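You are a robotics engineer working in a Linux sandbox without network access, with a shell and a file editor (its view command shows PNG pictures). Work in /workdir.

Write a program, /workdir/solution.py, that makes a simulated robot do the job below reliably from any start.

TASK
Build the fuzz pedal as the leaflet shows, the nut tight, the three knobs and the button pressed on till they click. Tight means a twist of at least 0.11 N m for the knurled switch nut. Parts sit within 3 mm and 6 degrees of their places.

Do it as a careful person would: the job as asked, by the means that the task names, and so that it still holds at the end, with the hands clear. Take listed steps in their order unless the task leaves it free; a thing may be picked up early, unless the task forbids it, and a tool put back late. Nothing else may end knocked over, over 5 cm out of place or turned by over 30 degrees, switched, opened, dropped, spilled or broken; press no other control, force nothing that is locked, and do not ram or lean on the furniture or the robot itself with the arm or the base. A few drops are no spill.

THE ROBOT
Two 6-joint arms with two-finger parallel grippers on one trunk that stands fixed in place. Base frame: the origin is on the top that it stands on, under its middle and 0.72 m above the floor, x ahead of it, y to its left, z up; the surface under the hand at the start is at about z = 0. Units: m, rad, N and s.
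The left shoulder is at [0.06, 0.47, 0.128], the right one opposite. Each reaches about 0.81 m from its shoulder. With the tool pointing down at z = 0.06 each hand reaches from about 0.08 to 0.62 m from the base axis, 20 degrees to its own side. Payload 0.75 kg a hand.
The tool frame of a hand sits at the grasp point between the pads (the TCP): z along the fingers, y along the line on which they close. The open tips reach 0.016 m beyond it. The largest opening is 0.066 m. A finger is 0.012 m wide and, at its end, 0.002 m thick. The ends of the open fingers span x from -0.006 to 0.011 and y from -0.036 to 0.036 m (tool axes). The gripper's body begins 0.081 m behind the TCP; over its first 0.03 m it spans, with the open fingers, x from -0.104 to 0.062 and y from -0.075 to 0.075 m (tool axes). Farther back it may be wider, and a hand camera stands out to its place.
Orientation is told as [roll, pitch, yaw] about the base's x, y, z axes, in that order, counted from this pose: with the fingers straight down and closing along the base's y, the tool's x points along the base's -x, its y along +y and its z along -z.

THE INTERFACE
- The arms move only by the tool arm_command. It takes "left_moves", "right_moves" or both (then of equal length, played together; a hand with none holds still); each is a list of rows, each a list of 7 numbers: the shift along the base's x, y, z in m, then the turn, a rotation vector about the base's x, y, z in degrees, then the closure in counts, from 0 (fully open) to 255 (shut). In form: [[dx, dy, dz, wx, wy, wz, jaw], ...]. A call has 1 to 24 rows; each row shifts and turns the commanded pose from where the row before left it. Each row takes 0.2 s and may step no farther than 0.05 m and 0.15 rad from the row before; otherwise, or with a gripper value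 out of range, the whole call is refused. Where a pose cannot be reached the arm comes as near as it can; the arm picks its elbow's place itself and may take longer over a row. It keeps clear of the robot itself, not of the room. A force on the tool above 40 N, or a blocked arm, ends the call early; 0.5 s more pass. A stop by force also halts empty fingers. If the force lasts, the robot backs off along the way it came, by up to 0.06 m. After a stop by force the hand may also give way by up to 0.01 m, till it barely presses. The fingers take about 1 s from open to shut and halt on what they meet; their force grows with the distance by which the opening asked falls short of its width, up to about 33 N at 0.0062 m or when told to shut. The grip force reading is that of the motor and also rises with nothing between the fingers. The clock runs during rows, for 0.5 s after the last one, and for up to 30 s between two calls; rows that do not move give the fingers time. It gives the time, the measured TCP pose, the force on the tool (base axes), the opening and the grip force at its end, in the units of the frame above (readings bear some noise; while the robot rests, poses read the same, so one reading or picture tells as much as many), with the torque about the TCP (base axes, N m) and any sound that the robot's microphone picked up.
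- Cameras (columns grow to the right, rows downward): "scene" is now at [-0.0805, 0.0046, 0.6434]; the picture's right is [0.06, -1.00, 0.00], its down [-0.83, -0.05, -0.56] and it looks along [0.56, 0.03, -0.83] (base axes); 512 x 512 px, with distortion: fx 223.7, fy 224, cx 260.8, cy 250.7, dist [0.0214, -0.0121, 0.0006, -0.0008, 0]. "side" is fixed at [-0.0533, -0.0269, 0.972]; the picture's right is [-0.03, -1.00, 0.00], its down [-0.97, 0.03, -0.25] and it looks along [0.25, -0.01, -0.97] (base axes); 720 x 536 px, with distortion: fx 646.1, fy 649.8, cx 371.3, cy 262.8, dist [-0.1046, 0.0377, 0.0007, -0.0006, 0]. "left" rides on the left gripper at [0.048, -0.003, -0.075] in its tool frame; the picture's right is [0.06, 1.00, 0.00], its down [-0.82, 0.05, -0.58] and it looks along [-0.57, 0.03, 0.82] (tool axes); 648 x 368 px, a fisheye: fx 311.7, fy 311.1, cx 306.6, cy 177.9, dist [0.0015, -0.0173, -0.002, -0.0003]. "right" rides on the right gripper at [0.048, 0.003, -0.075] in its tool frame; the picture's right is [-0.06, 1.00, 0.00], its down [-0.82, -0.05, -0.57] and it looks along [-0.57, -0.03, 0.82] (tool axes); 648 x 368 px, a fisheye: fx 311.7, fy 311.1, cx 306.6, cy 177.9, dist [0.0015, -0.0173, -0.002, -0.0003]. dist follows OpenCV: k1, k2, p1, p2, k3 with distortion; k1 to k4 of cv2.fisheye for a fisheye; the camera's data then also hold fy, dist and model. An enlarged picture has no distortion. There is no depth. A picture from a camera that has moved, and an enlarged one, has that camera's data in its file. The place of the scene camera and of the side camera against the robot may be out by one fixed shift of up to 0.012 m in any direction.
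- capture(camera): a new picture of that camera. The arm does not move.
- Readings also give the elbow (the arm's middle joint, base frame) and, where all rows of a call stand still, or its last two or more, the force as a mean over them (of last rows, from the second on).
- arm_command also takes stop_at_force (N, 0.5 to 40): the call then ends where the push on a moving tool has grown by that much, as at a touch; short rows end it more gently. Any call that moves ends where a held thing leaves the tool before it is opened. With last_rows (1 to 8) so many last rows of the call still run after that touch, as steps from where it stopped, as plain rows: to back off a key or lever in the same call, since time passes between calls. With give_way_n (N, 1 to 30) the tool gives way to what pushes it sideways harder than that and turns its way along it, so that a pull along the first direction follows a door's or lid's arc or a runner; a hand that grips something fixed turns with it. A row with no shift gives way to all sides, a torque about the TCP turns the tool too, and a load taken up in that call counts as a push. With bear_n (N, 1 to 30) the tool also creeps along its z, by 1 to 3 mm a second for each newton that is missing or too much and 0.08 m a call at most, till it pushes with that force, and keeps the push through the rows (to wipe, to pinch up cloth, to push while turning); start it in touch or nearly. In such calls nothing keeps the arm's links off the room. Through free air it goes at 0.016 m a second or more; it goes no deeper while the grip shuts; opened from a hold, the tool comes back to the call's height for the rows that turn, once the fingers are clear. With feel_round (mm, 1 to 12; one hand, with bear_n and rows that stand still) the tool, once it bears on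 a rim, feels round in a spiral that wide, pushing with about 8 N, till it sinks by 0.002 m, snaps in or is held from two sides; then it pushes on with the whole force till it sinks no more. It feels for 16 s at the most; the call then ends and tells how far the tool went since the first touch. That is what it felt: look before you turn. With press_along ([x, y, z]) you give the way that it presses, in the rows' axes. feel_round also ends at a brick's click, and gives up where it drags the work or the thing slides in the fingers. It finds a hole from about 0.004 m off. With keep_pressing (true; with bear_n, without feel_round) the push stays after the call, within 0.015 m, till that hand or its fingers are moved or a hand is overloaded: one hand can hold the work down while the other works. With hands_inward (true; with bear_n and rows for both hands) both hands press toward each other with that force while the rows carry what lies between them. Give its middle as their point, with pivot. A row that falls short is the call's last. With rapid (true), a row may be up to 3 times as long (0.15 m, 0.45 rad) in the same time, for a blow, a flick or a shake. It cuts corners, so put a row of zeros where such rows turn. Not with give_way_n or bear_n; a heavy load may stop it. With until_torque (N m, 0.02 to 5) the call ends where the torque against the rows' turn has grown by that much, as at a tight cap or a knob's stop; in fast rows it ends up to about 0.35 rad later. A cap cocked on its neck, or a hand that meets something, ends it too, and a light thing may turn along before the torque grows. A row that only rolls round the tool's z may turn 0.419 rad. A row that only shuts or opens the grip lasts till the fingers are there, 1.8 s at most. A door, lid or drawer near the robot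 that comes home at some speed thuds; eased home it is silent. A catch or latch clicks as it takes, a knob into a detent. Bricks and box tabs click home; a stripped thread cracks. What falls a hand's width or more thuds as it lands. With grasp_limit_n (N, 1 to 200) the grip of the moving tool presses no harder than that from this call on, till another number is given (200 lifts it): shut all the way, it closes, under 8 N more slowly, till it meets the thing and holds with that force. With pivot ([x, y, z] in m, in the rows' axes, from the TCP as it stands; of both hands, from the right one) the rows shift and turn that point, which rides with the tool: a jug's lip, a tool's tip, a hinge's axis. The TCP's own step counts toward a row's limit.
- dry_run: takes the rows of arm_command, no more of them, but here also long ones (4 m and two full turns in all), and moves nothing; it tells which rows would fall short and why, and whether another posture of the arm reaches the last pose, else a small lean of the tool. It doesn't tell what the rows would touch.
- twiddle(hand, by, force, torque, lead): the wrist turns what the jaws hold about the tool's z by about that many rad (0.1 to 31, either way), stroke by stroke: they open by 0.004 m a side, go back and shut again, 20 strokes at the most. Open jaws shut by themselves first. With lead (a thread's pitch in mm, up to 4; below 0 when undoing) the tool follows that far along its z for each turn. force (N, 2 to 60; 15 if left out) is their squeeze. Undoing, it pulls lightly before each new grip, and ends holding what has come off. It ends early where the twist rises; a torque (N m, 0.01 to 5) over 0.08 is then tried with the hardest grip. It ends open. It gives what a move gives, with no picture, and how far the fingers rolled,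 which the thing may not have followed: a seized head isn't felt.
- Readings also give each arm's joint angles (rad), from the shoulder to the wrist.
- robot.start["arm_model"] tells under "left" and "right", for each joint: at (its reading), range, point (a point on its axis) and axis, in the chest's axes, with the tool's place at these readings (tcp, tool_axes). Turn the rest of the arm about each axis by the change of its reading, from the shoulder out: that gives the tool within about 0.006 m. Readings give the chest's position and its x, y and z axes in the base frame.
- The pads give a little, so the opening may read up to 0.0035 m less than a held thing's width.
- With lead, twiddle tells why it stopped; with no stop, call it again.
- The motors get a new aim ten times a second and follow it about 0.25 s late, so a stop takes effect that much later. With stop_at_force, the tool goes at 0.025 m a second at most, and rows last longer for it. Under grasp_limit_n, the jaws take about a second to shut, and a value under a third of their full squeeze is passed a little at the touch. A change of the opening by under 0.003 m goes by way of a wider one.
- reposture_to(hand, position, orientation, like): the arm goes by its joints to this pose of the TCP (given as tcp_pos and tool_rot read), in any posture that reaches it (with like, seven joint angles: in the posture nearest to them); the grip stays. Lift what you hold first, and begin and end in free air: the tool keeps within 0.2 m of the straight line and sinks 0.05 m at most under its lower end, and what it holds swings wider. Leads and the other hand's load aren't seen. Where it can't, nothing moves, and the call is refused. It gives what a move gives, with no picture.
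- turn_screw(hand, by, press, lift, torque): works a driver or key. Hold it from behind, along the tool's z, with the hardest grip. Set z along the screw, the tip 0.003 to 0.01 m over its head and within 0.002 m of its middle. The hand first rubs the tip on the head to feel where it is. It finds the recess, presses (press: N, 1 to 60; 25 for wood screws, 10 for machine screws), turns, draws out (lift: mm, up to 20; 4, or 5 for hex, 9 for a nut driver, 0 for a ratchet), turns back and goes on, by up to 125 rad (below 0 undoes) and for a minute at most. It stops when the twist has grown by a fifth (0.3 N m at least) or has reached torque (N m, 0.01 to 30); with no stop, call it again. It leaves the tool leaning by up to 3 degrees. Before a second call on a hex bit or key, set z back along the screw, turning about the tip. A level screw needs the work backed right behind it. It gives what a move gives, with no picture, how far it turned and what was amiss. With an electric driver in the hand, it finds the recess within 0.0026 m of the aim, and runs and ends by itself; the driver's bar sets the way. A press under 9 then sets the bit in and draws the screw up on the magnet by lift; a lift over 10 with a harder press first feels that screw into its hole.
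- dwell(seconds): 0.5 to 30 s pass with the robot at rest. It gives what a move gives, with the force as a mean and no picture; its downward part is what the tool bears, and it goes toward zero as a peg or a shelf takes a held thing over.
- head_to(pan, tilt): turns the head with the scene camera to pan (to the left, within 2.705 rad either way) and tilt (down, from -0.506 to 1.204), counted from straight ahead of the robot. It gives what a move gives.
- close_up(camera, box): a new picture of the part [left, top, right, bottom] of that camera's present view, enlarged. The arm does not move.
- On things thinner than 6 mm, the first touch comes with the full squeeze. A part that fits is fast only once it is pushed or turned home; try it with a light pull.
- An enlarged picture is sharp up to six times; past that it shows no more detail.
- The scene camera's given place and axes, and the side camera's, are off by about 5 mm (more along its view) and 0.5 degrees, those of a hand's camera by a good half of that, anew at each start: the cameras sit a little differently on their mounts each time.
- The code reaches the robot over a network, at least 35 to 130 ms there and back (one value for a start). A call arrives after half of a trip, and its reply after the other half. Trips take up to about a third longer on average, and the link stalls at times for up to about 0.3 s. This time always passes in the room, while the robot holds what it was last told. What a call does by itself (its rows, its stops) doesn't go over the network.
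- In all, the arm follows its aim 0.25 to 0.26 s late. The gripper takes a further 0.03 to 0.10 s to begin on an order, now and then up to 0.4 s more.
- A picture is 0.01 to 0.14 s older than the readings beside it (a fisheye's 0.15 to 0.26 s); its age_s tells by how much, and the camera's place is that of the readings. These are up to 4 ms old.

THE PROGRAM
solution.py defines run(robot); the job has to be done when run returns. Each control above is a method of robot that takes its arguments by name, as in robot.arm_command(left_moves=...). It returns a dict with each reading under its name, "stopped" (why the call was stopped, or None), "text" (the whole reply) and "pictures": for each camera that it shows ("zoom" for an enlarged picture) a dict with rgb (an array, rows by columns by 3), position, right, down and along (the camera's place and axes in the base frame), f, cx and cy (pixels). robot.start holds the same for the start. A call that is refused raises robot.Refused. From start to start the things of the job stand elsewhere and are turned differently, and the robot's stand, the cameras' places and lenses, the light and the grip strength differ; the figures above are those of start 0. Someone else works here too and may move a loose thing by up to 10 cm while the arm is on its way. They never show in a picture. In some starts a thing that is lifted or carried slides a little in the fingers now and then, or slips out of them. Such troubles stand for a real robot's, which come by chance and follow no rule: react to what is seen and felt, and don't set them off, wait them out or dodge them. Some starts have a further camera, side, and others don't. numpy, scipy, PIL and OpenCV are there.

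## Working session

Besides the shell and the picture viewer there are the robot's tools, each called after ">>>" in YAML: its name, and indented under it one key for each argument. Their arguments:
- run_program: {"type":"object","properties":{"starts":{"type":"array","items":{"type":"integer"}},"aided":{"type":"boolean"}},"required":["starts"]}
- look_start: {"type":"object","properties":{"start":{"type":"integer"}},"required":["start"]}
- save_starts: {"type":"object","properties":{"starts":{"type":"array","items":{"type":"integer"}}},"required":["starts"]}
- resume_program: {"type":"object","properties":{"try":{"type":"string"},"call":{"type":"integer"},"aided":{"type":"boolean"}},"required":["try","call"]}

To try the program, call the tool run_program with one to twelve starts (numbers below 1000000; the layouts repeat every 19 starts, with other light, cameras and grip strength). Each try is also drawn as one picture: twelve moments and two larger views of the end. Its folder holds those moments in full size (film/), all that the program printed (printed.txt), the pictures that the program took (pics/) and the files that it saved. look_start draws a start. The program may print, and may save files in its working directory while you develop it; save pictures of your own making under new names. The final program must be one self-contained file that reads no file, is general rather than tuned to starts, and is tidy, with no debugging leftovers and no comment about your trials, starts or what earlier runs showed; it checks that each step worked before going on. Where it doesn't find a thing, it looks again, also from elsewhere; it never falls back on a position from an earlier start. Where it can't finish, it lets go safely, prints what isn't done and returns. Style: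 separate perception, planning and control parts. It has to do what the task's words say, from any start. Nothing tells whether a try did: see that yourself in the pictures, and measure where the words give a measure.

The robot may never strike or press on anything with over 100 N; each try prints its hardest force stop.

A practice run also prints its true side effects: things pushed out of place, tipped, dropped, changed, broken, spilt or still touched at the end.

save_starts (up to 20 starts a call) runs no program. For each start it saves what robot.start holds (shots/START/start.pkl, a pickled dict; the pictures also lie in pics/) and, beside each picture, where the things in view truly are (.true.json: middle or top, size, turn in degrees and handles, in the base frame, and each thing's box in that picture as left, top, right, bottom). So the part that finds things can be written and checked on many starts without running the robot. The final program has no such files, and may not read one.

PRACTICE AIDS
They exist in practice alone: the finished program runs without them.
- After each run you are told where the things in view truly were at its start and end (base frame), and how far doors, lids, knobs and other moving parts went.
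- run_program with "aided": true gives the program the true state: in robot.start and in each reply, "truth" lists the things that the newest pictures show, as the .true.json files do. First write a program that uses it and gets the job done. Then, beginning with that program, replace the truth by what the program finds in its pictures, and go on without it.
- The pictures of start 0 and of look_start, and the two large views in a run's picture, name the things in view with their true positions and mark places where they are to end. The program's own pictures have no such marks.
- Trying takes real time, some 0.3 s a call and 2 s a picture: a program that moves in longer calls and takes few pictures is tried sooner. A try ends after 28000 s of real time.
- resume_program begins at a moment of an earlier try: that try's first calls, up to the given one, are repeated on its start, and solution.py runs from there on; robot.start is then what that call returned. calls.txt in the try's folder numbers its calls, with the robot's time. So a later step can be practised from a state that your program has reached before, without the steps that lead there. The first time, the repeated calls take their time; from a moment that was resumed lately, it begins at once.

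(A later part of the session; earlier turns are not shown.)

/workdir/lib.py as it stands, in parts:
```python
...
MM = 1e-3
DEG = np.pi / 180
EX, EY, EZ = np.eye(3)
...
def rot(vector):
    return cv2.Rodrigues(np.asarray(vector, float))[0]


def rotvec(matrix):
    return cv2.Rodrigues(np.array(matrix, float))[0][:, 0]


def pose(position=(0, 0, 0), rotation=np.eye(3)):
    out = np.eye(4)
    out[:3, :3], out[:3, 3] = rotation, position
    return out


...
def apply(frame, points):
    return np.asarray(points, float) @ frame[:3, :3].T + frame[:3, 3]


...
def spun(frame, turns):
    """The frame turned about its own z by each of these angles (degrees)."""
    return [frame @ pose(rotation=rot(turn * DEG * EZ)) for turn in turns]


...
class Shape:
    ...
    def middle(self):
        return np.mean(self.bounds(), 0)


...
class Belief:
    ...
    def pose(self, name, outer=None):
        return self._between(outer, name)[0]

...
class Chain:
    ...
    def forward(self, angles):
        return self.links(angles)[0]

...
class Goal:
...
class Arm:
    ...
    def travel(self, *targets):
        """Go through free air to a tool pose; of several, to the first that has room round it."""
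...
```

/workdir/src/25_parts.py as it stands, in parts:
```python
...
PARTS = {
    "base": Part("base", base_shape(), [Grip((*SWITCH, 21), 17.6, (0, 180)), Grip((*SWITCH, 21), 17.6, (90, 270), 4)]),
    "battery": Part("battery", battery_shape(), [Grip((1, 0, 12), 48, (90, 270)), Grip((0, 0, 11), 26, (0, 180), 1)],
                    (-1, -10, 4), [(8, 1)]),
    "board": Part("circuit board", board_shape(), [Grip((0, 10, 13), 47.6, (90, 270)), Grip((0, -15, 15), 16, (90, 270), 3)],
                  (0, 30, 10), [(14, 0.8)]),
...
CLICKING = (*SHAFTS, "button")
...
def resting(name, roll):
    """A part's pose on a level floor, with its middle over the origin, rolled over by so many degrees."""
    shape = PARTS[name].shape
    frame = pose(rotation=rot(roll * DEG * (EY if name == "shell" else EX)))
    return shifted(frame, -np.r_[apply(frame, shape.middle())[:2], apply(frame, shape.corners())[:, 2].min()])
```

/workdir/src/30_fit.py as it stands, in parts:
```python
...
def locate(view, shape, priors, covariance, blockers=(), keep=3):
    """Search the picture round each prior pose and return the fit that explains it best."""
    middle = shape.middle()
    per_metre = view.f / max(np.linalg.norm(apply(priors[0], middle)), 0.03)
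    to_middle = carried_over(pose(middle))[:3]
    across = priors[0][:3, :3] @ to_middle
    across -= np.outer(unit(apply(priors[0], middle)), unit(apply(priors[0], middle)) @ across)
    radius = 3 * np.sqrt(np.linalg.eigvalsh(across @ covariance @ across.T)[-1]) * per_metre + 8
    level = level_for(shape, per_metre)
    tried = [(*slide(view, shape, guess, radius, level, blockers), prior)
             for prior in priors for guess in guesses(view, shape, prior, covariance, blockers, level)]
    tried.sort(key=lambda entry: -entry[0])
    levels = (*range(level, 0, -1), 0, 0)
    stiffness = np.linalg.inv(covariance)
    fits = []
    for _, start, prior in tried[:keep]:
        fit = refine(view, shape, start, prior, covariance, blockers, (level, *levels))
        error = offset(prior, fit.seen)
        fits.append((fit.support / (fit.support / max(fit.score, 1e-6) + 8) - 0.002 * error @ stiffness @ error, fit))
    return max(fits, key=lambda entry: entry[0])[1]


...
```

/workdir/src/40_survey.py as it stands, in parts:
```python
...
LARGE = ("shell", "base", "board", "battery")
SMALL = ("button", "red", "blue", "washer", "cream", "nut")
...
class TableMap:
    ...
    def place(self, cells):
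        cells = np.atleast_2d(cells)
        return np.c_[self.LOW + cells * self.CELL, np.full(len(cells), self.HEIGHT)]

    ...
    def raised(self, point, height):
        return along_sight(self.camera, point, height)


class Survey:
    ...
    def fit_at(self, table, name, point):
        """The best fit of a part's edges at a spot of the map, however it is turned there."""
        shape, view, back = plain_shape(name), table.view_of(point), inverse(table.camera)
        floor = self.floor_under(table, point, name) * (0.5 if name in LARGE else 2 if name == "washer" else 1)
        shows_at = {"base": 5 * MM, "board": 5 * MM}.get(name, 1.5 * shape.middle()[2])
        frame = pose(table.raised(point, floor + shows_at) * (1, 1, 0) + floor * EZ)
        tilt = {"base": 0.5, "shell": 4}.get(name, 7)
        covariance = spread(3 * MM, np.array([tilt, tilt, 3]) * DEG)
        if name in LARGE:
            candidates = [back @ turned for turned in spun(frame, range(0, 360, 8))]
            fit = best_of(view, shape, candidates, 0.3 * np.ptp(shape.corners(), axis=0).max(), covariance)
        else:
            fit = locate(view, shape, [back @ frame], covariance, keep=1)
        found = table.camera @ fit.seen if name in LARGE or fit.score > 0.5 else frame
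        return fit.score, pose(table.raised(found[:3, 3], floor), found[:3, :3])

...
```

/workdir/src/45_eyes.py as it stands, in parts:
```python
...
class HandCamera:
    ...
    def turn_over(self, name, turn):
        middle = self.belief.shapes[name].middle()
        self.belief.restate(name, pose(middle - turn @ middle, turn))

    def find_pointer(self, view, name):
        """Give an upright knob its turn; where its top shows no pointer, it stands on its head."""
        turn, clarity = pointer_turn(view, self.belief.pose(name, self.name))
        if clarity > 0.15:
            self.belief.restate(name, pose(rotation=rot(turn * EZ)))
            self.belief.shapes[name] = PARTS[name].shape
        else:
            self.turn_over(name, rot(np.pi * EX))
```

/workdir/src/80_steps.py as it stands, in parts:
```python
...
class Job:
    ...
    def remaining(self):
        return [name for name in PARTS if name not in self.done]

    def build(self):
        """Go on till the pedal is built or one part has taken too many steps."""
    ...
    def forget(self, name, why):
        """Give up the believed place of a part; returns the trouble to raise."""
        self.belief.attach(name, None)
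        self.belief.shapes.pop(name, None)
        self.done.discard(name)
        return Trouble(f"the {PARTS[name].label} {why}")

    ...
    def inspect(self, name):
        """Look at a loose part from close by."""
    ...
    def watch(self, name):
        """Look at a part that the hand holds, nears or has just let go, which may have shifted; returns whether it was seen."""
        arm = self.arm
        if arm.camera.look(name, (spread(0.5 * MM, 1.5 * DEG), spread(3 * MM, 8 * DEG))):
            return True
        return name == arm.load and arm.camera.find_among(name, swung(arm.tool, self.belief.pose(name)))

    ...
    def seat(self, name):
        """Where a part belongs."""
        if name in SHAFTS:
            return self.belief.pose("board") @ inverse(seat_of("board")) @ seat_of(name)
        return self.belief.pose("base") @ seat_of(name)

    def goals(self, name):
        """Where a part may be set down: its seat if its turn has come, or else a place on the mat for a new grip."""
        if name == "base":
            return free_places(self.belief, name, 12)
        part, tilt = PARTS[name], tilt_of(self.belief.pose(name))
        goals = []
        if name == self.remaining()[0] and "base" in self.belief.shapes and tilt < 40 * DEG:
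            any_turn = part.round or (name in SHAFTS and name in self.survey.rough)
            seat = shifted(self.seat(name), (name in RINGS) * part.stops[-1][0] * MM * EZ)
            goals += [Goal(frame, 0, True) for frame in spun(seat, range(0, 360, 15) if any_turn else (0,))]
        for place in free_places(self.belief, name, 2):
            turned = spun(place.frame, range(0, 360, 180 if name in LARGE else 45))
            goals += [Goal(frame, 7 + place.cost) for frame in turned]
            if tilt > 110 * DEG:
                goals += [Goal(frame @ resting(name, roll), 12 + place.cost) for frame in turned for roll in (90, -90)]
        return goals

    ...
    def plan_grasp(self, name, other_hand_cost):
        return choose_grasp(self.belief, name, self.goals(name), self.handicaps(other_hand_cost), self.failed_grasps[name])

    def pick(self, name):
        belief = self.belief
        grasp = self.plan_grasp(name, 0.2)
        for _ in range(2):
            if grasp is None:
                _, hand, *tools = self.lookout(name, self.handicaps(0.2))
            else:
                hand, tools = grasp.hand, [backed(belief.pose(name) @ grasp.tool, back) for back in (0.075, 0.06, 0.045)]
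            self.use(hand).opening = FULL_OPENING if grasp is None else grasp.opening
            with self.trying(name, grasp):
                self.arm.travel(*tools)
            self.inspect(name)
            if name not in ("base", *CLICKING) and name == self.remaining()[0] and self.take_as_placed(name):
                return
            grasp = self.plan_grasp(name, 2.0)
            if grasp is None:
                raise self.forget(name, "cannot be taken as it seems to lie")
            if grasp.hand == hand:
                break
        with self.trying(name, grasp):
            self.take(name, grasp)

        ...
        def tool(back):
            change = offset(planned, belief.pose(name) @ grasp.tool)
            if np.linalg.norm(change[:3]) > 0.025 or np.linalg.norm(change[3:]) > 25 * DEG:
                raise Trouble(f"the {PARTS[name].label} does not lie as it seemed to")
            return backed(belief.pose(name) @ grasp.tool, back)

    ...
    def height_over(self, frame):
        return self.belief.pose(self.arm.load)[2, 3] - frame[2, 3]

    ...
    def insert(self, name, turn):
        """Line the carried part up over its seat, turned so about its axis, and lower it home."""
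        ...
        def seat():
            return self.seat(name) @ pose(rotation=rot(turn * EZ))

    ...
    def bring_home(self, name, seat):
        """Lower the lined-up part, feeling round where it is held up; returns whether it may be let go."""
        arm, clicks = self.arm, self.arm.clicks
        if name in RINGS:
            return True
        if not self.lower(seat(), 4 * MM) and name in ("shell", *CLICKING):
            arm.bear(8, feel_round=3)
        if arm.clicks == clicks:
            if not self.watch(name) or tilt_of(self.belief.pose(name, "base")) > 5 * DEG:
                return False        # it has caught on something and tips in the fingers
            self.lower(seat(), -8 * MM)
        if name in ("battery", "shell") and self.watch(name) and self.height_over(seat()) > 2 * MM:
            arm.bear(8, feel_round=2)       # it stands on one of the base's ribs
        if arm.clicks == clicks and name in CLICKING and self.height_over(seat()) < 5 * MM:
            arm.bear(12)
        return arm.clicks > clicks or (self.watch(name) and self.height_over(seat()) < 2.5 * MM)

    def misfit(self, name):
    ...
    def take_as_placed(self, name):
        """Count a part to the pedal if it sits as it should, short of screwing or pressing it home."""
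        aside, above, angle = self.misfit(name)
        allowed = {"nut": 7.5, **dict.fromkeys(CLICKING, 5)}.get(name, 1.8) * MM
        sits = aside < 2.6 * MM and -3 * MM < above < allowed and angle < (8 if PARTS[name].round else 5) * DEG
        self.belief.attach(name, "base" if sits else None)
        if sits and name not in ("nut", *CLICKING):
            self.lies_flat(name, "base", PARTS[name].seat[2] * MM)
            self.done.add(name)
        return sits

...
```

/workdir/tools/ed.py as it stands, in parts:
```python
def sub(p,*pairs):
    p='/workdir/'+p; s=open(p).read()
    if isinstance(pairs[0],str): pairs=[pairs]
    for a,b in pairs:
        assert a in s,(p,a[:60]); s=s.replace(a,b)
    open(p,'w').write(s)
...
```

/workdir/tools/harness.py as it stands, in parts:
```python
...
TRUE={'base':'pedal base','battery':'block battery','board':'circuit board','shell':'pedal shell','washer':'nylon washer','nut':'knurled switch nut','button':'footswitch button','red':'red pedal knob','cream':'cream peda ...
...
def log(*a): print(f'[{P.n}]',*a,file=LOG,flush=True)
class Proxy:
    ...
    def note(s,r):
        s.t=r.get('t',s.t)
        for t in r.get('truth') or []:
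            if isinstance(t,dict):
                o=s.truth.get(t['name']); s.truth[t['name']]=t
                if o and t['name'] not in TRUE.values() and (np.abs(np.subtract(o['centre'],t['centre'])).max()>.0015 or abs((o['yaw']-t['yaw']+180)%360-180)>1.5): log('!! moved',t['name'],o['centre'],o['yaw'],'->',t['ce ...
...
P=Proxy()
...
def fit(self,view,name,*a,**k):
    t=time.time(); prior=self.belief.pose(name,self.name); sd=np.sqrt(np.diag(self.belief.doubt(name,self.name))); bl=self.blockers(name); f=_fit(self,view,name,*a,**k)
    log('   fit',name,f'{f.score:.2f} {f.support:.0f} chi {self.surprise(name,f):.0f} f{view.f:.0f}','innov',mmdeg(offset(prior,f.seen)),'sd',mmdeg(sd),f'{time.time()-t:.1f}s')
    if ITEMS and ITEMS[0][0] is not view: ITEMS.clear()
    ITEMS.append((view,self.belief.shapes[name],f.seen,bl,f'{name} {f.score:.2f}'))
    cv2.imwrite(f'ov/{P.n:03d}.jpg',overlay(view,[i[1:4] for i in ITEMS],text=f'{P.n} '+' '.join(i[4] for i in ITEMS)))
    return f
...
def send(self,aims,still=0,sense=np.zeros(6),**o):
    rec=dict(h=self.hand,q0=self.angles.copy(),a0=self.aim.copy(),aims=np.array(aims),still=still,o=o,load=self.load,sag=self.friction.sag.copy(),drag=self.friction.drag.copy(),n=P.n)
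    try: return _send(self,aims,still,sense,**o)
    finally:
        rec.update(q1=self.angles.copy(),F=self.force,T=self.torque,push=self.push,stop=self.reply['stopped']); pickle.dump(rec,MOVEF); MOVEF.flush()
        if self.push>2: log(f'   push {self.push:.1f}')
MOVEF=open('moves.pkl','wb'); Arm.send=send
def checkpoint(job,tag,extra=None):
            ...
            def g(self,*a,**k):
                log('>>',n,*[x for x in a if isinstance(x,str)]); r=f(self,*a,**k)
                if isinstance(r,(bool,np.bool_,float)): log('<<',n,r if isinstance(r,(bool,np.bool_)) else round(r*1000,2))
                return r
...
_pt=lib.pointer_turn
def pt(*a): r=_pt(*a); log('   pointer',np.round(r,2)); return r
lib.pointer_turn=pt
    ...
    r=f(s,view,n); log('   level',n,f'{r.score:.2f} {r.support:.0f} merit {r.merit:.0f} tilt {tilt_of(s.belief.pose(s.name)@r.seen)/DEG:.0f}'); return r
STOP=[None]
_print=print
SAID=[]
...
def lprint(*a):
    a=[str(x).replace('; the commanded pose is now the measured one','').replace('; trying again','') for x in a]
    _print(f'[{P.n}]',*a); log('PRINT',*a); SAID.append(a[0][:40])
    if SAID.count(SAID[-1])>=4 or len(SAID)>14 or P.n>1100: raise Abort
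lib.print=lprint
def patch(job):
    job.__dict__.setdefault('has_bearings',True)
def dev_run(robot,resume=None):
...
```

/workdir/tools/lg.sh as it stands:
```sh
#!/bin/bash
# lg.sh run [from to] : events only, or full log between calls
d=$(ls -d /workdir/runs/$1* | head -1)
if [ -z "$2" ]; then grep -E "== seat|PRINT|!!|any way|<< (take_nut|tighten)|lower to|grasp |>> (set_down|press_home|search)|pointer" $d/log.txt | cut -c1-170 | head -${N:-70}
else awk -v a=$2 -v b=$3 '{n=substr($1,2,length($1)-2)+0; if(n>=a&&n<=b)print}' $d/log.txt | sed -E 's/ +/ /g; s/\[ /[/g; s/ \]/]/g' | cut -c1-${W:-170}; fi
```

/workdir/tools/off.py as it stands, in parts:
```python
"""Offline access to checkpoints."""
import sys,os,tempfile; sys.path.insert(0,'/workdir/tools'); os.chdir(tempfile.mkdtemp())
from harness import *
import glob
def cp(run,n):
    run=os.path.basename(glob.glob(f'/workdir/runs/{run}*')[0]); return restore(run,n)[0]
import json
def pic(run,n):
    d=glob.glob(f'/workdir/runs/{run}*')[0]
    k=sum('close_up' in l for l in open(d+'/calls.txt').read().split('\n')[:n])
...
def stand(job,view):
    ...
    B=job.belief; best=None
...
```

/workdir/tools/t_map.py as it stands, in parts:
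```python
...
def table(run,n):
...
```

```bash
cd /workdir && grep -ah -A3 "lower to HELD -8" runs/04[01]*/log.txt | grep -a -B3 "fit battery" | grep -a HELD | awk '{print $1,$(NF-3)}' | tr '\n' ' '; python3 - <<'E'
import sys; sys.path.insert(0,'/workdir/tools')
from ed import *
sub('src/30_fit.py',"    for _, start, prior in tried[:keep]:","    for _, start, prior in tried[:max(keep, len(tried) // 10)]:")
sub('src/45_eyes.py',"if clarity > 0.15:","if clarity > 0.05:")
sub('src/40_survey.py',"""        return fit.score, pose(table.raised(found[:3, 3], floor), found[:3, :3])""",
"""        if name in SMALL:       # its tilt cannot be told from so far away
            found = pose(apply(found, shape.middle()) - shape.middle())
        return fit.score, pose(table.raised(found[:3, 3], floor), found[:3, :3])""")
sub('src/80_steps.py',
("""            if tilt > 110 * DEG:
                goals += [Goal(frame @ resting(name, roll), 12 + place.cost) for frame in turned for roll in (90, -90)]
""","""            if tilt > 110 * DEG:        # it is turned back in two goes, by way of its side
                sides = [resting(name, 90), resting(name, -90)] if name in LARGE else spun(resting(name, 90), range(0, 360, 45))
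                goals += [Goal(frame @ side, 12 + place.cost) for frame in turned for side in sides]
"""),
("""                self.arm.travel(*tools)
            self.inspect(name)
            if name not in ("base", *CLICKING) and name == self.remaining()[0] and self.take_as_placed(name):
                return
            grasp = self.plan_grasp(name, 2.0)
            if grasp is None:
                raise self.forget(name, "cannot be taken as it seems to lie")
""","""                self.arm.travel(*tools)
                self.inspect(name)
                if name not in ("base", *CLICKING) and name == self.remaining()[0] and self.take_as_placed(name):
                    return
                grasp = self.plan_grasp(name, 2.0)
                if grasp is None:
                    raise self.forget(name, "cannot be taken as it seems to lie")
"""),
("""        if name in ("battery", "shell") and self.watch(name) and self.height_over(seat()) > 2 * MM:
""","""        if name == "shell" and self.watch(name) and self.height_over(seat()) > 2 * MM:
"""),
("""        return arm.clicks > clicks or (self.watch(name) and self.height_over(seat()) < 2.5 * MM)
""","""        allowed = (1.5 if name == "battery" else 2.5) * MM
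        return arm.clicks > clicks or (self.watch(name) and self.height_over(seat()) < allowed)
"""),
("(8 if PARTS[name].round else 5) * DEG","(8 if PARTS[name].round else 4) * DEG"))
sub('src/25_parts.py',"(-1, -10, 4), [(8, 1)]","(-1, -10, 4), [(7, 0.7)]")
sub('tools/harness.py',("""    try: return _send(self,aims,still,sense,**o)
""","""    try:
        n=self.load
        if n in DROP and len(aims)>3 and not o and self.opening==0:
            DROP[n]-=1
            if DROP[n]<0: del DROP[n]; return drop(self,aims)
        return _send(self,aims,still,sense,**o)
"""),
("MOVEF=open(","""DROP={}; RNG=np.random.default_rng()
def drop(arm,aims):
    k=int(RNG.integers(len(aims)//2,len(aims))); n=arm.load; fr=[arm.chain.forward(a) for a in (arm.aim,*aims)]
    op=255*(1-min(arm.width+6,66)/66)
    rows=[[*(b[:3,3]-a[:3,3]).tolist(),*(rotvec(b[:3,:3]@a[:3,:3].T)/DEG).tolist(),255.0 if i<k-2 else float(op)] for i,(a,b) in enumerate(zip(fr,fr[1:]))]+[[0.0]*6+[float(op)]]*3+[[0.0]*6+[255.0]]
    arm.note(P.arm_command(**{arm.hand+'_moves':rows})); arm.aim=aims[-1]
    P.capture(camera='scene'); t=P.truth[TRUE[n]]; log('!! DROP',n,'from z',round(fr[k][2,3]*1000),t['centre'],'tilt',t['tilt']); _print(f'[{P.n}] DROP',n,t['centre'],t['tilt'])
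    return 'dropped'
MOVEF=open("""),
("""    _print(f'[{P.n}]',*a); log('PRINT',*a); SAID.append(a[0][:40])
    if SAID.count(SAID[-1])>=4 or len(SAID)>14 or P.n>1100: raise Abort""",
"""    log('PRINT',*a)
    if 'was dropped' in a[0] or (LIMIT[0]>1100 and 'has left' in a[0]): return
    _print(f'[{P.n}]',*a); SAID.append(a[0][:40])
    if SAID.count(SAID[-1])>=5 or len(SAID)>20 or P.n>LIMIT[0]: raise Abort"""),
("STOP=[None]","STOP=[None]; LIMIT=[1100]"),
("log('   pointer',np.round(r,2))","log('   pointer',np.round(r,2).tolist())"))
E
cat > tools/drop.sh <<'E'
#!/bin/bash
cd /workdir; ./build.sh || exit 1
cat > solution.py <<F
import sys; sys.path.insert(0,'/workdir/tools')
from harness import *
def run(robot):
    LIMIT[0]=1600
    for n in ${1:-PARTS}: DROP[n]=int(RNG.integers(0,3))
    dev_run(robot)
F
E
chmod +x tools/drop.sh; tools/drop.sh; cat > /tmp/t1.py <<'E'
import sys; sys.path.insert(0,'/workdir/tools')
from off import *
job=cp('041_start47',503); B=job.belief; job.arm=job.arms['right']
for n in ('red','button','battery'):
    B.parent[n]=None; B.local[n]=pose((0.3,-0.02,0),rot(EZ*.3)); job.arm.camera.turn_over(n,rot(np.pi*EX))
    t=time.time(); g=job.plan_grasp(n,0.2); print(n,g and (g.hand,g.cost,g.tool[:3,2].round(2)),time.time()-t); del B.shapes[n]
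E
python3 /tmp/t1.py
```

```text
[96] -0.1 [140] -1.2 [135] -0. [91] -0.1 [96] 2.3 [132] -0.9 [107] -0.7 [96] 0.3 [131] -1. [92] 0. [67] 2.2 [98] -0.2 [130] -1.5 [94] -1.2 [99] -0. [90] 2.5 [123] -0.3 [155] -1.4 red ('right', np.float64(29.11966880578633), array([ 0.35, -0.61,  0.71])) 2.9009885787963867
button ('right', np.float64(39.92343091855697), array([ 0.18, -0.68,  0.71])) 2.291654586791992
battery None 0.7007358074188232
```

>>> run_program:
  starts: [49,51,52,53,54,55]
  aided: true

```text
start 49: the program ran to its end; ended at 2333 s after 1454 calls; force stops 0; side effects: none; picture: runs/042_start49/film.png
truly, at the start (base frame, m): pedal base middle [0.383, -0.111, 0.029], turned -92.0 degrees; block battery middle [0.371, -0.009, 0.009], turned -164.0 degrees; circuit board middle [0.216, 0.059, 0.017], turned -46.0 degrees; pedal shell middle [0.263, 0.38, 0.02], turned -86.0 degrees; nylon washer middle [0.21, -0.12, 0.017], turned -90.0 degrees; knurled switch nut middle [0.191, -0.311, 0.004], turned 54.0 degrees; footswitch button middle [0.185, -0.269, 0.01], turned -3.0 degrees; blue pedal knob middle [0.114, 0.045, 0.008], turned -180.0 degrees; red pedal knob middle [0.386, -0.276, 0.008], turned 155.0 degrees; cream pedal knob middle [0.375, -0.203, 0.008], turned -161.0 degrees; boom microphone middle [0.43, -0.17, 0.287], turned 90.0 degrees; knob board middle [0.24, -0.175, 0.008], turned -90.0 degrees; pedal leaflet middle [0.554, -0.02, 0.133], turned -90.0 degrees; case board middle [0.251, 0.259, 0.008], turned -97.0 degrees
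truly, at the end (base frame, m): pedal base middle [0.241, -0.015, 0.029], turned -58.0 degrees; block battery middle [0.233, -0.02, 0.014], turned -58.0 degrees; circuit board middle [0.267, 0.0, 0.028], turned -59.0 degrees; pedal shell middle [0.241, -0.016, 0.019], turned -59.0 degrees; nylon washer middle [0.208, -0.036, 0.035], turned -122.0 degrees; knurled switch nut middle [0.208, -0.036, 0.04], turned 21.0 degrees; footswitch button middle [0.183, 0.03, 0.006], turned -170.0 degrees; blue pedal knob middle [0.255, -0.007, 0.043], turned -58.0 degrees; red pedal knob middle [0.267, 0.019, 0.043], turned -60.0 degrees; cream pedal knob middle [0.284, -0.008, 0.043], turned -59.0 degrees; boom microphone middle [0.43, -0.17, 0.287], turned 90.0 degrees; case board middle [0.251, 0.259, 0.008], turned -97.0 degrees; pickup leaflet middle [0.554, 0.405, 0.133], turned -90.0 degrees; knob board middle [0.24, -0.175, 0.008], turned -90.0 degrees
[47] DROP base [0.382, -0.111, 0.029] 0
[104] DROP battery [0.37, -0.009, 0.009] 0
[167] DROP board [0.299, 0.019, 0.025] 15
[256] DROP shell [0.263, 0.38, 0.02] 8
[377] DROP nut [0.192, -0.246, 0.012] 0
[652] DROP red [0.254, -0.094, 0.016] 0
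[709] the rows must be a list of 1 to 24 entries
[748] DROP blue [0.111, 0.044, 0.008] 0
[800] the button does not lie as it seemed to
[829] DROP button [0.273, -0.065, 0.006] 180
[908] the button has shifted in the fingers
[992] the button has shifted in the fingers
[1091] the button does not go on
[1180] the button does not go on
[1258] the button does not go on
[1345] the button does not go on
[1439] the button does not go on
dev abort
calls 1453 t 2333 real 3968

start 51: the program ran to its end; ended at 248 s after 136 calls; force stops 6, the hardest at 53 N; side effects: none; picture: runs/042_start51/film.png
truly, at the start (base frame, m): pedal base middle [0.389, -0.106, 0.029], turned -169.0 degrees; block battery middle [0.093, 0.039, 0.009], turned 11.0 degrees; circuit board middle [0.333, 0.199, 0.025], turned 100.0 degrees; pedal shell middle [0.2, 0.36, 0.022], turned 178.0 degrees; nylon washer middle [0.21, -0.07, 0.017], turned -90.0 degrees; knurled switch nut middle [0.309, 0.077, 0.004], turned -133.0 degrees; footswitch button middle [0.073, 0.099, 0.006], turned -158.0 degrees; blue pedal knob middle [0.123, 0.161, 0.008], turned 29.0 degrees; red pedal knob middle [0.3, -0.258, 0.008], turned -31.0 degrees; cream pedal knob middle [0.256, 0.078, 0.008], turned 91.0 degrees; boom microphone middle [0.43, -0.12, 0.287], turned 90.0 degrees; pedal leaflet middle [0.554, 0.03, 0.133], turned -90.0 degrees; knob board middle [0.24, -0.125, 0.008], turned -90.0 degrees; case board middle [0.255, 0.28, 0.008], turned -90.0 degrees; pickup leaflet middle [0.554, 0.455, 0.133], turned -90.0 degrees
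truly, at the end (base frame, m): pedal base middle [0.389, -0.106, 0.029], turned -169.0 degrees; block battery middle [0.093, 0.039, 0.009], turned 11.0 degrees; circuit board middle [0.333, 0.199, 0.025], turned 100.0 degrees; pedal shell middle [0.2, 0.36, 0.022], turned 178.0 degrees; nylon washer middle [0.21, -0.07, 0.017], turned -90.0 degrees; knurled switch nut middle [0.309, 0.077, 0.004], turned -133.0 degrees; footswitch button middle [0.073, 0.099, 0.006], turned -158.0 degrees; blue pedal knob middle [0.123, 0.161, 0.008], turned 29.0 degrees; red pedal knob middle [0.3, -0.258, 0.008], turned -31.0 degrees; cream pedal knob middle [0.256, 0.078, 0.008], turned 91.0 degrees; case board middle [0.255, 0.28, 0.008], turned -90.0 degrees; pickup leaflet middle [0.554, 0.455, 0.133], turned -90.0 degrees; boom microphone middle [0.43, -0.12, 0.287], turned 79.0 degrees; knob board middle [0.24, -0.125, 0.008], turned -90.0 degrees
[27] the right hand was stopped in row 13 (right hand): the force on the tool passed its limit at 51 N (the readings are from after the stop)
[48] the right hand was stopped in row 14 (right hand): the force on the tool passed its limit at 45 N (the readings are from after the stop)
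[69] the right hand was stopped in row 14 (right hand): the force on the tool passed its limit at 53 N (the readings are from after the stop)
[90] the right hand was stopped in row 14 (right hand): the force on the tool passed its limit at 50 N (the readings are from after the stop)
[111] the right hand was stopped in row 14 (right hand): the force on the tool passed its limit at 45 N (the readings are from after the stop)
[132] the right hand was stopped in row 14 (right hand): the force on the tool passed its limit at 50 N (the readings are from after the stop)
dev abort
calls 136 t 248 real 447

start 52: the program ran to its end; ended at 1775 s after 1172 calls; force stops 0; side effects: none; picture: runs/042_start52/film.png
truly, at the start (base frame, m): pedal base middle [0.14, 0.016, 0.029], turned 93.0 degrees; block battery middle [0.35, 0.147, 0.009], turned -118.0 degrees; circuit board middle [0.325, -0.066, 0.017], turned -62.0 degrees; pedal shell middle [0.132, 0.202, 0.022], turned -23.0 degrees; nylon washer middle [0.15, -0.12, 0.017], turned -86.0 degrees; knurled switch nut middle [0.292, -0.214, 0.004], turned 29.0 degrees; footswitch button middle [0.141, -0.191, 0.014], turned 42.0 degrees; blue pedal knob middle [0.086, -0.053, 0.008], turned -82.0 degrees; red pedal knob middle [0.223, 0.099, 0.008], turned 120.0 degrees; cream pedal knob middle [0.114, -0.288, 0.008], turned 163.0 degrees; boom microphone middle [0.38, -0.17, 0.287], turned 90.0 degrees; pedal leaflet middle [0.504, -0.02, 0.133], turned -90.0 degrees; knob board middle [0.184, -0.173, 0.008], turned -86.0 degrees; case board middle [0.205, 0.23, 0.008], turned -90.0 degrees; pickup leaflet middle [0.504, 0.405, 0.133], turned -90.0 degrees
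truly, at the end (base frame, m): pedal base middle [0.193, -0.021, 0.029], turned 7.0 degrees; block battery middle [0.194, -0.031, 0.014], turned 7.0 degrees; circuit board middle [0.19, 0.008, 0.028], turned 5.0 degrees; pedal shell middle [0.194, -0.021, 0.019], turned 5.0 degrees; nylon washer middle [0.198, -0.059, 0.035], turned -6.0 degrees; knurled switch nut middle [0.198, -0.06, 0.04], turned -73.0 degrees; footswitch button middle [0.198, -0.06, 0.056], turned 76.0 degrees; blue pedal knob middle [0.192, -0.005, 0.043], turned 5.0 degrees; red pedal knob middle [0.173, 0.017, 0.043], turned 5.0 degrees; cream pedal knob middle [0.205, 0.02, 0.043], turned 5.0 degrees; pickup leaflet middle [0.504, 0.405, 0.133], turned -90.0 degrees; boom microphone middle [0.38, -0.17, 0.287], turned 90.0 degrees; case board middle [0.205, 0.23, 0.008], turned -90.0 degrees; knob board middle [0.183, -0.173, 0.008], turned -86.0 degrees
[50] DROP base [0.14, 0.018, 0.029] 0
[106] DROP battery [0.257, 0.046, 0.009] 0
[130] the left hand was stopped in row 7 (left hand): the held thing left the tool
[219] DROP board [0.327, -0.065, 0.017] 0
[245] the right hand was stopped in row 10 (right hand): the held thing left the tool
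[312] DROP shell [0.248, 0.019, 0.014] 0
[422] DROP washer [0.165, -0.09, 0.009] 0
[490] the washer does not sit right; taking it up again
[849] DROP red [0.184, 0.002, 0.042] 90
[951] DROP cream [0.103, -0.275, 0.008] 88
[997] row 1 steps farther than a row can; nothing moved
[1056] DROP blue [0.086, -0.052, 0.008] 0
[1117] DROP button [0.14, -0.191, 0.014] 0
[1171] the pedal is built
calls 1171 t 1774 real 2710

start 53: the program ran to its end; ended at 621 s after 478 calls; force stops 0; side effects: none; picture: runs/042_start53/film.png
truly, at the start (base frame, m): pedal base middle [0.342, -0.034, 0.029], turned -94.0 degrees; block battery middle [0.17, -0.107, 0.009], turned -126.0 degrees; circuit board middle [0.255, -0.187, 0.031], turned 164.0 degrees; pedal shell middle [0.422, 0.207, 0.02], turned 74.0 degrees; nylon washer middle [0.263, -0.161, 0.017], turned -88.0 degrees; knurled switch nut middle [0.323, -0.343, 0.004], turned 16.0 degrees; footswitch button middle [0.271, -0.368, 0.006], turned -54.0 degrees; blue pedal knob middle [0.412, -0.133, 0.008], turned 14.0 degrees; red pedal knob middle [0.167, 0.018, 0.008], turned -145.0 degrees; cream pedal knob middle [0.069, -0.18, 0.008], turned 164.0 degrees; boom microphone middle [0.48, -0.22, 0.287], turned 90.0 degrees; pickup leaflet middle [0.604, 0.355, 0.133], turned -90.0 degrees; case board middle [0.306, 0.218, 0.008], turned -107.0 degrees; knob board middle [0.29, -0.225, 0.008], turned -90.0 degrees
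truly, at the end (base frame, m): pedal base middle [0.239, -0.014, 0.029], turned -60.0 degrees; block battery middle [0.191, 0.056, 0.009], turned 135.0 degrees; circuit board middle [0.255, -0.187, 0.031], turned 164.0 degrees; pedal shell middle [0.422, 0.207, 0.02], turned 74.0 degrees; nylon washer middle [0.263, -0.161, 0.017], turned -88.0 degrees; knurled switch nut middle [0.323, -0.343, 0.004], turned 16.0 degrees; footswitch button middle [0.271, -0.368, 0.006], turned -54.0 degrees; blue pedal knob middle [0.412, -0.133, 0.008], turned 14.0 degrees; red pedal knob middle [0.167, 0.018, 0.008], turned -145.0 degrees; cream pedal knob middle [0.069, -0.18, 0.008], turned 164.0 degrees; knob board middle [0.29, -0.225, 0.008], turned -90.0 degrees; case board middle [0.306, 0.218, 0.008], turned -107.0 degrees; boom microphone middle [0.48, -0.22, 0.287], turned 90.0 degrees; pickup leaflet middle [0.604, 0.355, 0.133], turned -90.0 degrees
[49] DROP base [0.289, -0.037, 0.029] 0
[112] DROP battery [0.268, -0.101, 0.009] 0
[197] the battery does not go on
[262] the battery does not go on
[329] the battery does not go on
[395] the battery does not go on
[461] the battery does not go on
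dev abort
calls 478 t 621 real 1089

start 54: the program ran to its end; ended at 1711 s after 1120 calls; force stops 2, the hardest at 40 N; side effects: none; picture: runs/042_start54/film.png
truly, at the start (base frame, m): pedal base middle [0.431, -0.035, 0.029], turned 87.0 degrees; block battery middle [0.263, 0.067, 0.009], turned 119.0 degrees; circuit board middle [0.186, 0.256, 0.021], turned -133.0 degrees; pedal shell middle [0.37, 0.384, 0.022], turned -47.0 degrees; nylon washer middle [0.26, -0.07, 0.017], turned -90.0 degrees; knurled switch nut middle [0.268, 0.122, 0.004], turned 1.0 degrees; footswitch button middle [0.207, 0.093, 0.006], turned -164.0 degrees; blue pedal knob middle [0.1, 0.055, 0.008], turned 102.0 degrees; red pedal knob middle [0.114, -0.11, 0.008], turned 129.0 degrees; cream pedal knob middle [0.28, -0.127, 0.016], turned 0.0 degrees; boom microphone middle [0.48, -0.12, 0.287], turned 90.0 degrees; knob board middle [0.29, -0.125, 0.008], turned -90.0 degrees; case board middle [0.312, 0.297, 0.008], turned -100.0 degrees; pedal leaflet middle [0.604, 0.03, 0.133], turned -90.0 degrees; pickup leaflet middle [0.604, 0.455, 0.133], turned -90.0 degrees
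truly, at the end (base frame, m): pedal base middle [0.259, -0.34, 0.029], turned 40.0 degrees; block battery middle [0.265, -0.349, 0.014], turned 41.0 degrees; circuit board middle [0.24, -0.317, 0.028], turned 40.0 degrees; pedal shell middle [0.258, -0.339, 0.019], turned 40.0 degrees; nylon washer middle [0.284, -0.37, 0.035], turned -18.0 degrees; knurled switch nut middle [0.284, -0.37, 0.04], turned -159.0 degrees; footswitch button middle [0.206, 0.097, 0.006], turned -164.0 degrees; blue pedal knob middle [0.1, 0.055, 0.008], turned 102.0 degrees; red pedal knob middle [0.193, 0.002, 0.008], turned 61.0 degrees; cream pedal knob middle [0.312, 0.128, 0.016], turned -20.0 degrees; case board middle [0.312, 0.297, 0.008], turned -100.0 degrees; pickup leaflet middle [0.604, 0.455, 0.133], turned -90.0 degrees; boom microphone middle [0.48, -0.12, 0.287], turned 90.0 degrees; knob board middle [0.3, 0.084, 0.008], turned -106.0 degrees
[52] DROP base [0.224, -0.001, 0.039] 10
[69] the base is not where it was seen
[100] something lies where the base was to go
[147] DROP battery [0.251, 0.065, 0.009] 0
[207] DROP board [0.155, -0.034, 0.028] 0
[296] DROP shell [0.193, 0.132, 0.014] 0
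[393] DROP washer [0.254, -0.061, 0.014] 31
[469] DROP nut [0.196, 0.035, 0.046] 0
[503] the nut is nowhere to be seen
[537] the nut is nowhere to be seen
[783] DROP red [0.129, -0.088, 0.008] 0
[884] the red knob does not sit right; taking it up again
[949] the red knob is not to be seen on the pedal
[979] the pedal is not where it was seen
[996] something lies where the red knob was to go
[1012] something lies where the red knob was to go
[1027] the right hand was stopped in row 6 (right hand): the force on the tool passed its limit at 40 N (the readings are from after the stop)
[1035] something lies where the red knob was to go
[1050] the right hand was stopped in row 7 (right hand): the force on the tool passed its limit at 40 N (the readings are from after the stop)
[1058] something lies where the red knob was to go
[1120] not done: red knob, cream knob, blue knob, button
calls 1120 t 1711 real 2886

start 55: the program ran to its end; ended at 1957 s after 1196 calls; force stops 0; side effects: none; picture: runs/042_start55/film.png
truly, at the start (base frame, m): pedal base middle [0.155, -0.031, 0.029], turned 171.0 degrees; block battery middle [0.295, -0.105, 0.009], turned 177.0 degrees; circuit board middle [0.28, 0.096, 0.028], turned 77.0 degrees; pedal shell middle [0.118, 0.24, 0.021], turned 7.0 degrees; nylon washer middle [0.16, -0.17, 0.017], turned -90.0 degrees; knurled switch nut middle [0.236, 0.022, 0.004], turned -139.0 degrees; footswitch button middle [0.361, -0.12, 0.006], turned 122.0 degrees; blue pedal knob middle [0.171, -0.303, 0.016], turned 24.0 degrees; red pedal knob middle [0.371, -0.236, 0.008], turned 15.0 degrees; cream pedal knob middle [0.105, -0.27, 0.008], turned 28.0 degrees; boom microphone middle [0.38, -0.22, 0.287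], turned 90.0 degrees; pedal leaflet middle [0.504, -0.07, 0.133], turned -90.0 degrees; case board middle [0.211, 0.179, 0.008], turned -89.0 degrees; knob board middle [0.19, -0.225, 0.008], turned -90.0 degrees; pickup leaflet middle [0.504, 0.355, 0.133], turned -90.0 degrees
truly, at the end (base frame, m): pedal base middle [0.179, -0.016, 0.029], turned -1.0 degrees; block battery middle [0.182, -0.027, 0.014], turned -1.0 degrees; circuit board middle [0.18, 0.013, 0.028], turned -1.0 degrees; pedal shell middle [0.179, -0.017, 0.019], turned -2.0 degrees; nylon washer middle [0.178, -0.054, 0.035], turned -26.0 degrees; knurled switch nut middle [0.178, -0.055, 0.04], turned 96.0 degrees; footswitch button middle [0.178, -0.055, 0.056], turned 139.0 degrees; blue pedal knob middle [0.18, -0.001, 0.043], turned -2.0 degrees; red pedal knob middle [0.164, 0.023, 0.043], turned 0.0 degrees; cream pedal knob middle [0.196, 0.023, 0.043], turned -2.0 degrees; boom microphone middle [0.38, -0.22, 0.287], turned 90.0 degrees; pickup leaflet middle [0.504, 0.355, 0.133], turned -90.0 degrees; knob board middle [0.192, -0.22, 0.008], turned -91.0 degrees; case board middle [0.211, 0.179, 0.008], turned -89.0 degrees; pedal leaflet middle [0.504, -0.07, 0.133], turned -90.0 degrees
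[54] DROP base [0.129, -0.03, 0.029] 0
[99] the base is not where it was seen
[154] DROP battery [0.273, -0.092, 0.009] 0
[216] DROP board [0.207, 0.071, 0.022] 92
[242] the right hand has no free way
[255] the right hand has no free way
[295] the base is slipping
[390] DROP shell [0.196, 0.083, 0.034] 12
[490] DROP washer [0.161, -0.171, 0.017] 0
[576] DROP nut [0.173, -0.056, 0.046] 0
[828] DROP red [0.372, -0.236, 0.008] 0
[893] DROP cream [0.137, -0.159, 0.016] 0
[951] DROP blue [0.286, -0.078, 0.008] 90
[1048] DROP button [0.236, -0.012, 0.006] 180
[1113] the button has shifted in the fingers
[1196] the pedal is built
calls 1196 t 1957 real 2915
```

```bash
cd /workdir; W=210 tools/lg.sh 042_start51 0 50 | cut -c1-210; ls runs/042_start51/film
```

```text
[0] == step base t=0
[0] >> clear_view
[1] t=1 head_to r 0 {'pan': 0.0, 'tilt': 1.1} p [364.2 -203.9 213.9] F [-0.4, 0.6, 0.1] Tz 0.01 w 65.8 0.1 
[3] mic 0.34 median 0.14 [443. -120.] true [0.43, -0.12, 0.287] 1.5s
[4] t=4 l 8 [-140. 0.7 1.9] p [199.2 98.1 212.4] F [5.9, -13.2, 3.9] Tz 0.01 w 66.1 0.1 
[5] t=6 l 10 [0.9 203.1 -17.] p [200.1 301.5 202.6] F [4.8, -5.7, 2.0] Tz 0.04 w 66.1 0.0 
[6] t=9 l 9 [75.2 137.3 -3.6] p [271.4 439.6 198.2] F [-5.7, 0.6, -3.3] Tz 0.02 w 66.1 0.2 
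[7] t=12 r 11 [-40.3 -71.2 1.] p [323.7 -272.4 214.2] F [10.5, 7.4, 4.4] Tz -0.04 w 65.8 0.2 
[8] t=14 r 8 [-125.4 0.4 -1.7] p [199.7 -274. 216.3] F [5.2, 6.2, 2.0] Tz 0.02 w 65.8 0.0 
[9] t=15 r 5 [1.8 -25.5 -16.2] p [200.2 -300.5 200.7] F [4.9, 6.9, 5.3] Tz -0.01 w 65.8 0.0 
[10] t=18 r 9 [74.1 -139.5 -1.5] p [269.5 -439.6 197.7] F [-5.9, -0.5, -3.5] Tz 0.01 w 65.8 0.1 
[10] >> take_stock
[11] t=19 head_to r 0 {'pan': 0.0, 'tilt': 1.1} p [269.7 -439.6 197.9] F [-6.3, -0.3, -3.6] Tz 0.01 w 65.8 0.0 
[21] mic 0.30 median 0.11 [461. -125.] true [0.43, -0.12, 0.287] 1.9s
[21] survey base [-2 1 0] battery [-9 5 -1] board [-2 11 -4] shell [-6 17 -4] washer [-6 2 0] nut [-5 7 0] red [-4 -4 0] cream [-5 6 0] blue [-9 9 0] button [-11 7 -1] 18.0s
[21] == step base t=19
[21] >> get_bearings
[22] t=32 l 11 [57.7 -234.5 -80.9] p [330.1 207.8 116.8] F [-7.5, 6.7, -0.7] Tz 0.0 w 66.1 0.2 
[23] fit left 0.97 142 chi 2 f511 innov [0.3 -2.5 -2.1 0.4 0. 0.3] sd [3.5 3.5 3.5 0.4 0.4 0.4] 0.2s
[23] >> recognise board
[24] fit board 0.24 81 chi 1389 f486 innov [-18.2 1.7 -17.1 -12.6 3.5 -178.7] sd [18.5 19.5 10.2 8.4 8.4 4.8] 1.0s
[24] fit board 0.71 236 chi 2 f486 innov [-25.9 7.9 6.7 1.8 4.2 -1.8] sd [18.5 19.5 10.2 8.4 8.4 4.8] 0.4s
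[25] any way board 0.71 tilt 4 6.3s
[25] << recognise True
[26] t=42 l 11 [-61.1 229.1 87.5] p [272.5 433.1 206.4] F [7.6, -1.5, 2.0] Tz -0.03 w 66.1 0.0 
[27] !! moved boom microphone [0.43, -0.12, 0.287] 90.0 -> [0.43, -0.12, 0.287] 80.0
[27] t=45 r 14 [88.6 307.7 -79.] p [349.2 -149.6 120.2] F [-3.3, -2.3, 2.5] Tz -0.3 w 65.8 0.0 stopped in row 13 (right hand): the force on the tool passed its limit at 51 N (the readings are from after the sto
[27] push 2.6
[27] !! trouble Trouble('the right hand was stopped in row 13 (right hand): the force on the tool passed its limit at 51 N (the readings are from after the stop); the commanded pose is now the measured one')
[27] PRINT the right hand was stopped in row 13 (right hand): the force on the tool passed its limit at 51 N (the readings are from after the stop)
[27] >> recover
[28] t=46 r 2 [2.9 2.7 9.1] p [348.4 -150.1 120.9] F [-8.9, -7.9, -7.6] Tz -0.15 w 65.8 0.0 stops so far: 1, the hardest at 51 N
[29] t=47 r 1 [0. 0. 0.] p [348.2 -150.1 120.9] F [-8.7, -7.5, -8.3] Tz -0.15 w 65.8 0.0 stops so far: 1, the hardest at 51 N
[30] t=50 r 13 [-79.1 -294.9 77.6] p [274.4 -440.5 207.1] F [1.8, 0.2, -7.0] Tz 0.0 w 65.8 0.1 stops so far: 1, the hardest at 51 N
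[30] >> take_stock
[31] t=51 head_to r 0 {'pan': 0.0, 'tilt': 1.1} p [274.5 -440.5 207.4] F [0.7, 0.4, -5.9] Tz 0.01 w 65.8 0.1 stops so far: 1, the hardest at 51 N
[41] mic 0.30 median 0.11 [461. -125.] true [0.43, -0.12, 0.287] 1.9s
[41] survey base [-2 1 0] battery [-9 5 -1] board [-2 11 -4] shell [-6 17 -4] washer [-6 2 0] nut [-5 7 0] red [-4 -4 0] cream [-5 6 0] blue [-9 9 0] button [-11 7 -1] 22.8s
[41] == step base t=51
[41] >> get_bearings
[42] t=66 r 3 [-5.4 1.5 -12.] p [270.1 -439.5 201.9] F [2.5, -0.2, 6.3] Tz 0.03 w 65.8 0.0 stops so far: 1, the hardest at 51 N
[43] t=69 l 11 [62.8 -227.1 -90.1] p [332.3 210.2 114.6] F [-7.2, 6.6, 0.9] Tz 0.04 w 66.1 0.1 stops so far: 1, the hardest at 51 N
[44] fit left 0.97 142 chi 0 f511 innov [-0. 0. 0. 0.1 0. 0.1] sd [0. 0.1 0.1 0.2 0.2 0.1] 0.1s
[44] >> recognise board
[45] fit board 0.26 89 chi 1387 f482 innov [-25.1 8. 7.7 1.9 -1.6 178.8] sd [18.4 19.4 10.2 8.4 8.4 4.8] 0.3s
[45] fit board 0.72 240 chi 2 f482 innov [-25.5 7.9 6.9 1.6 4.2 -1.7] sd [18.4 19.4 10.2 8.4 8.4 4.8] 0.2s
[46] any way board 0.71 tilt 4 4.1s
[46] << recognise True
[47] t=77 l 11 [-62.7 226.7 89.6] p [274.3 432.6 205.1] F [7.7, -1.7, 2.7] Tz 0.0 w 66.1 0.1 stops so far: 1, the hardest at 51 N
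[48] t=80 r 14 [91.3 302.2 -84.7] p [351.5 -154.2 115.1] F [-0.7, 0.6, 1.5] Tz -0.24 w 65.8 0.2 stopped in row 14 (right hand): the force on the tool passed its limit at 45 N (the readings are from after the st
[48] !! trouble Trouble('the right hand was stopped in row 14 (right hand): the force on the tool passed its limit at 45 N (the readings are from after the stop); the commanded pose is now the measured one')
[48] PRINT the right hand was stopped in row 14 (right hand): the force on the tool passed its limit at 45 N (the readings are from after the stop)
[48] >> recover
[49] t=81 r 2 [-1.1 -3.4 -6.8] p [351.8 -154.7 115.] F [-0.1, 1.7, 4.3] Tz -0.06 w 65.8 0.1 stops so far: 2, the hardest at 51 N
[50] t=82 r 1 [0. 0. 0.] p [352.1 -155.8 114.6] F [1.1, 1.1, 2.1] Tz 0.0 w 65.8 0.0 stops so far: 2, the hardest at 51 N
00_0s.png
01_12s.png
02_19s.png
03_50s.png
04_66s.png
05_88s.png
06_112s.png
07_137s.png
08_165s.png
09_191s.png
10_202s.png
11_248s.png
```

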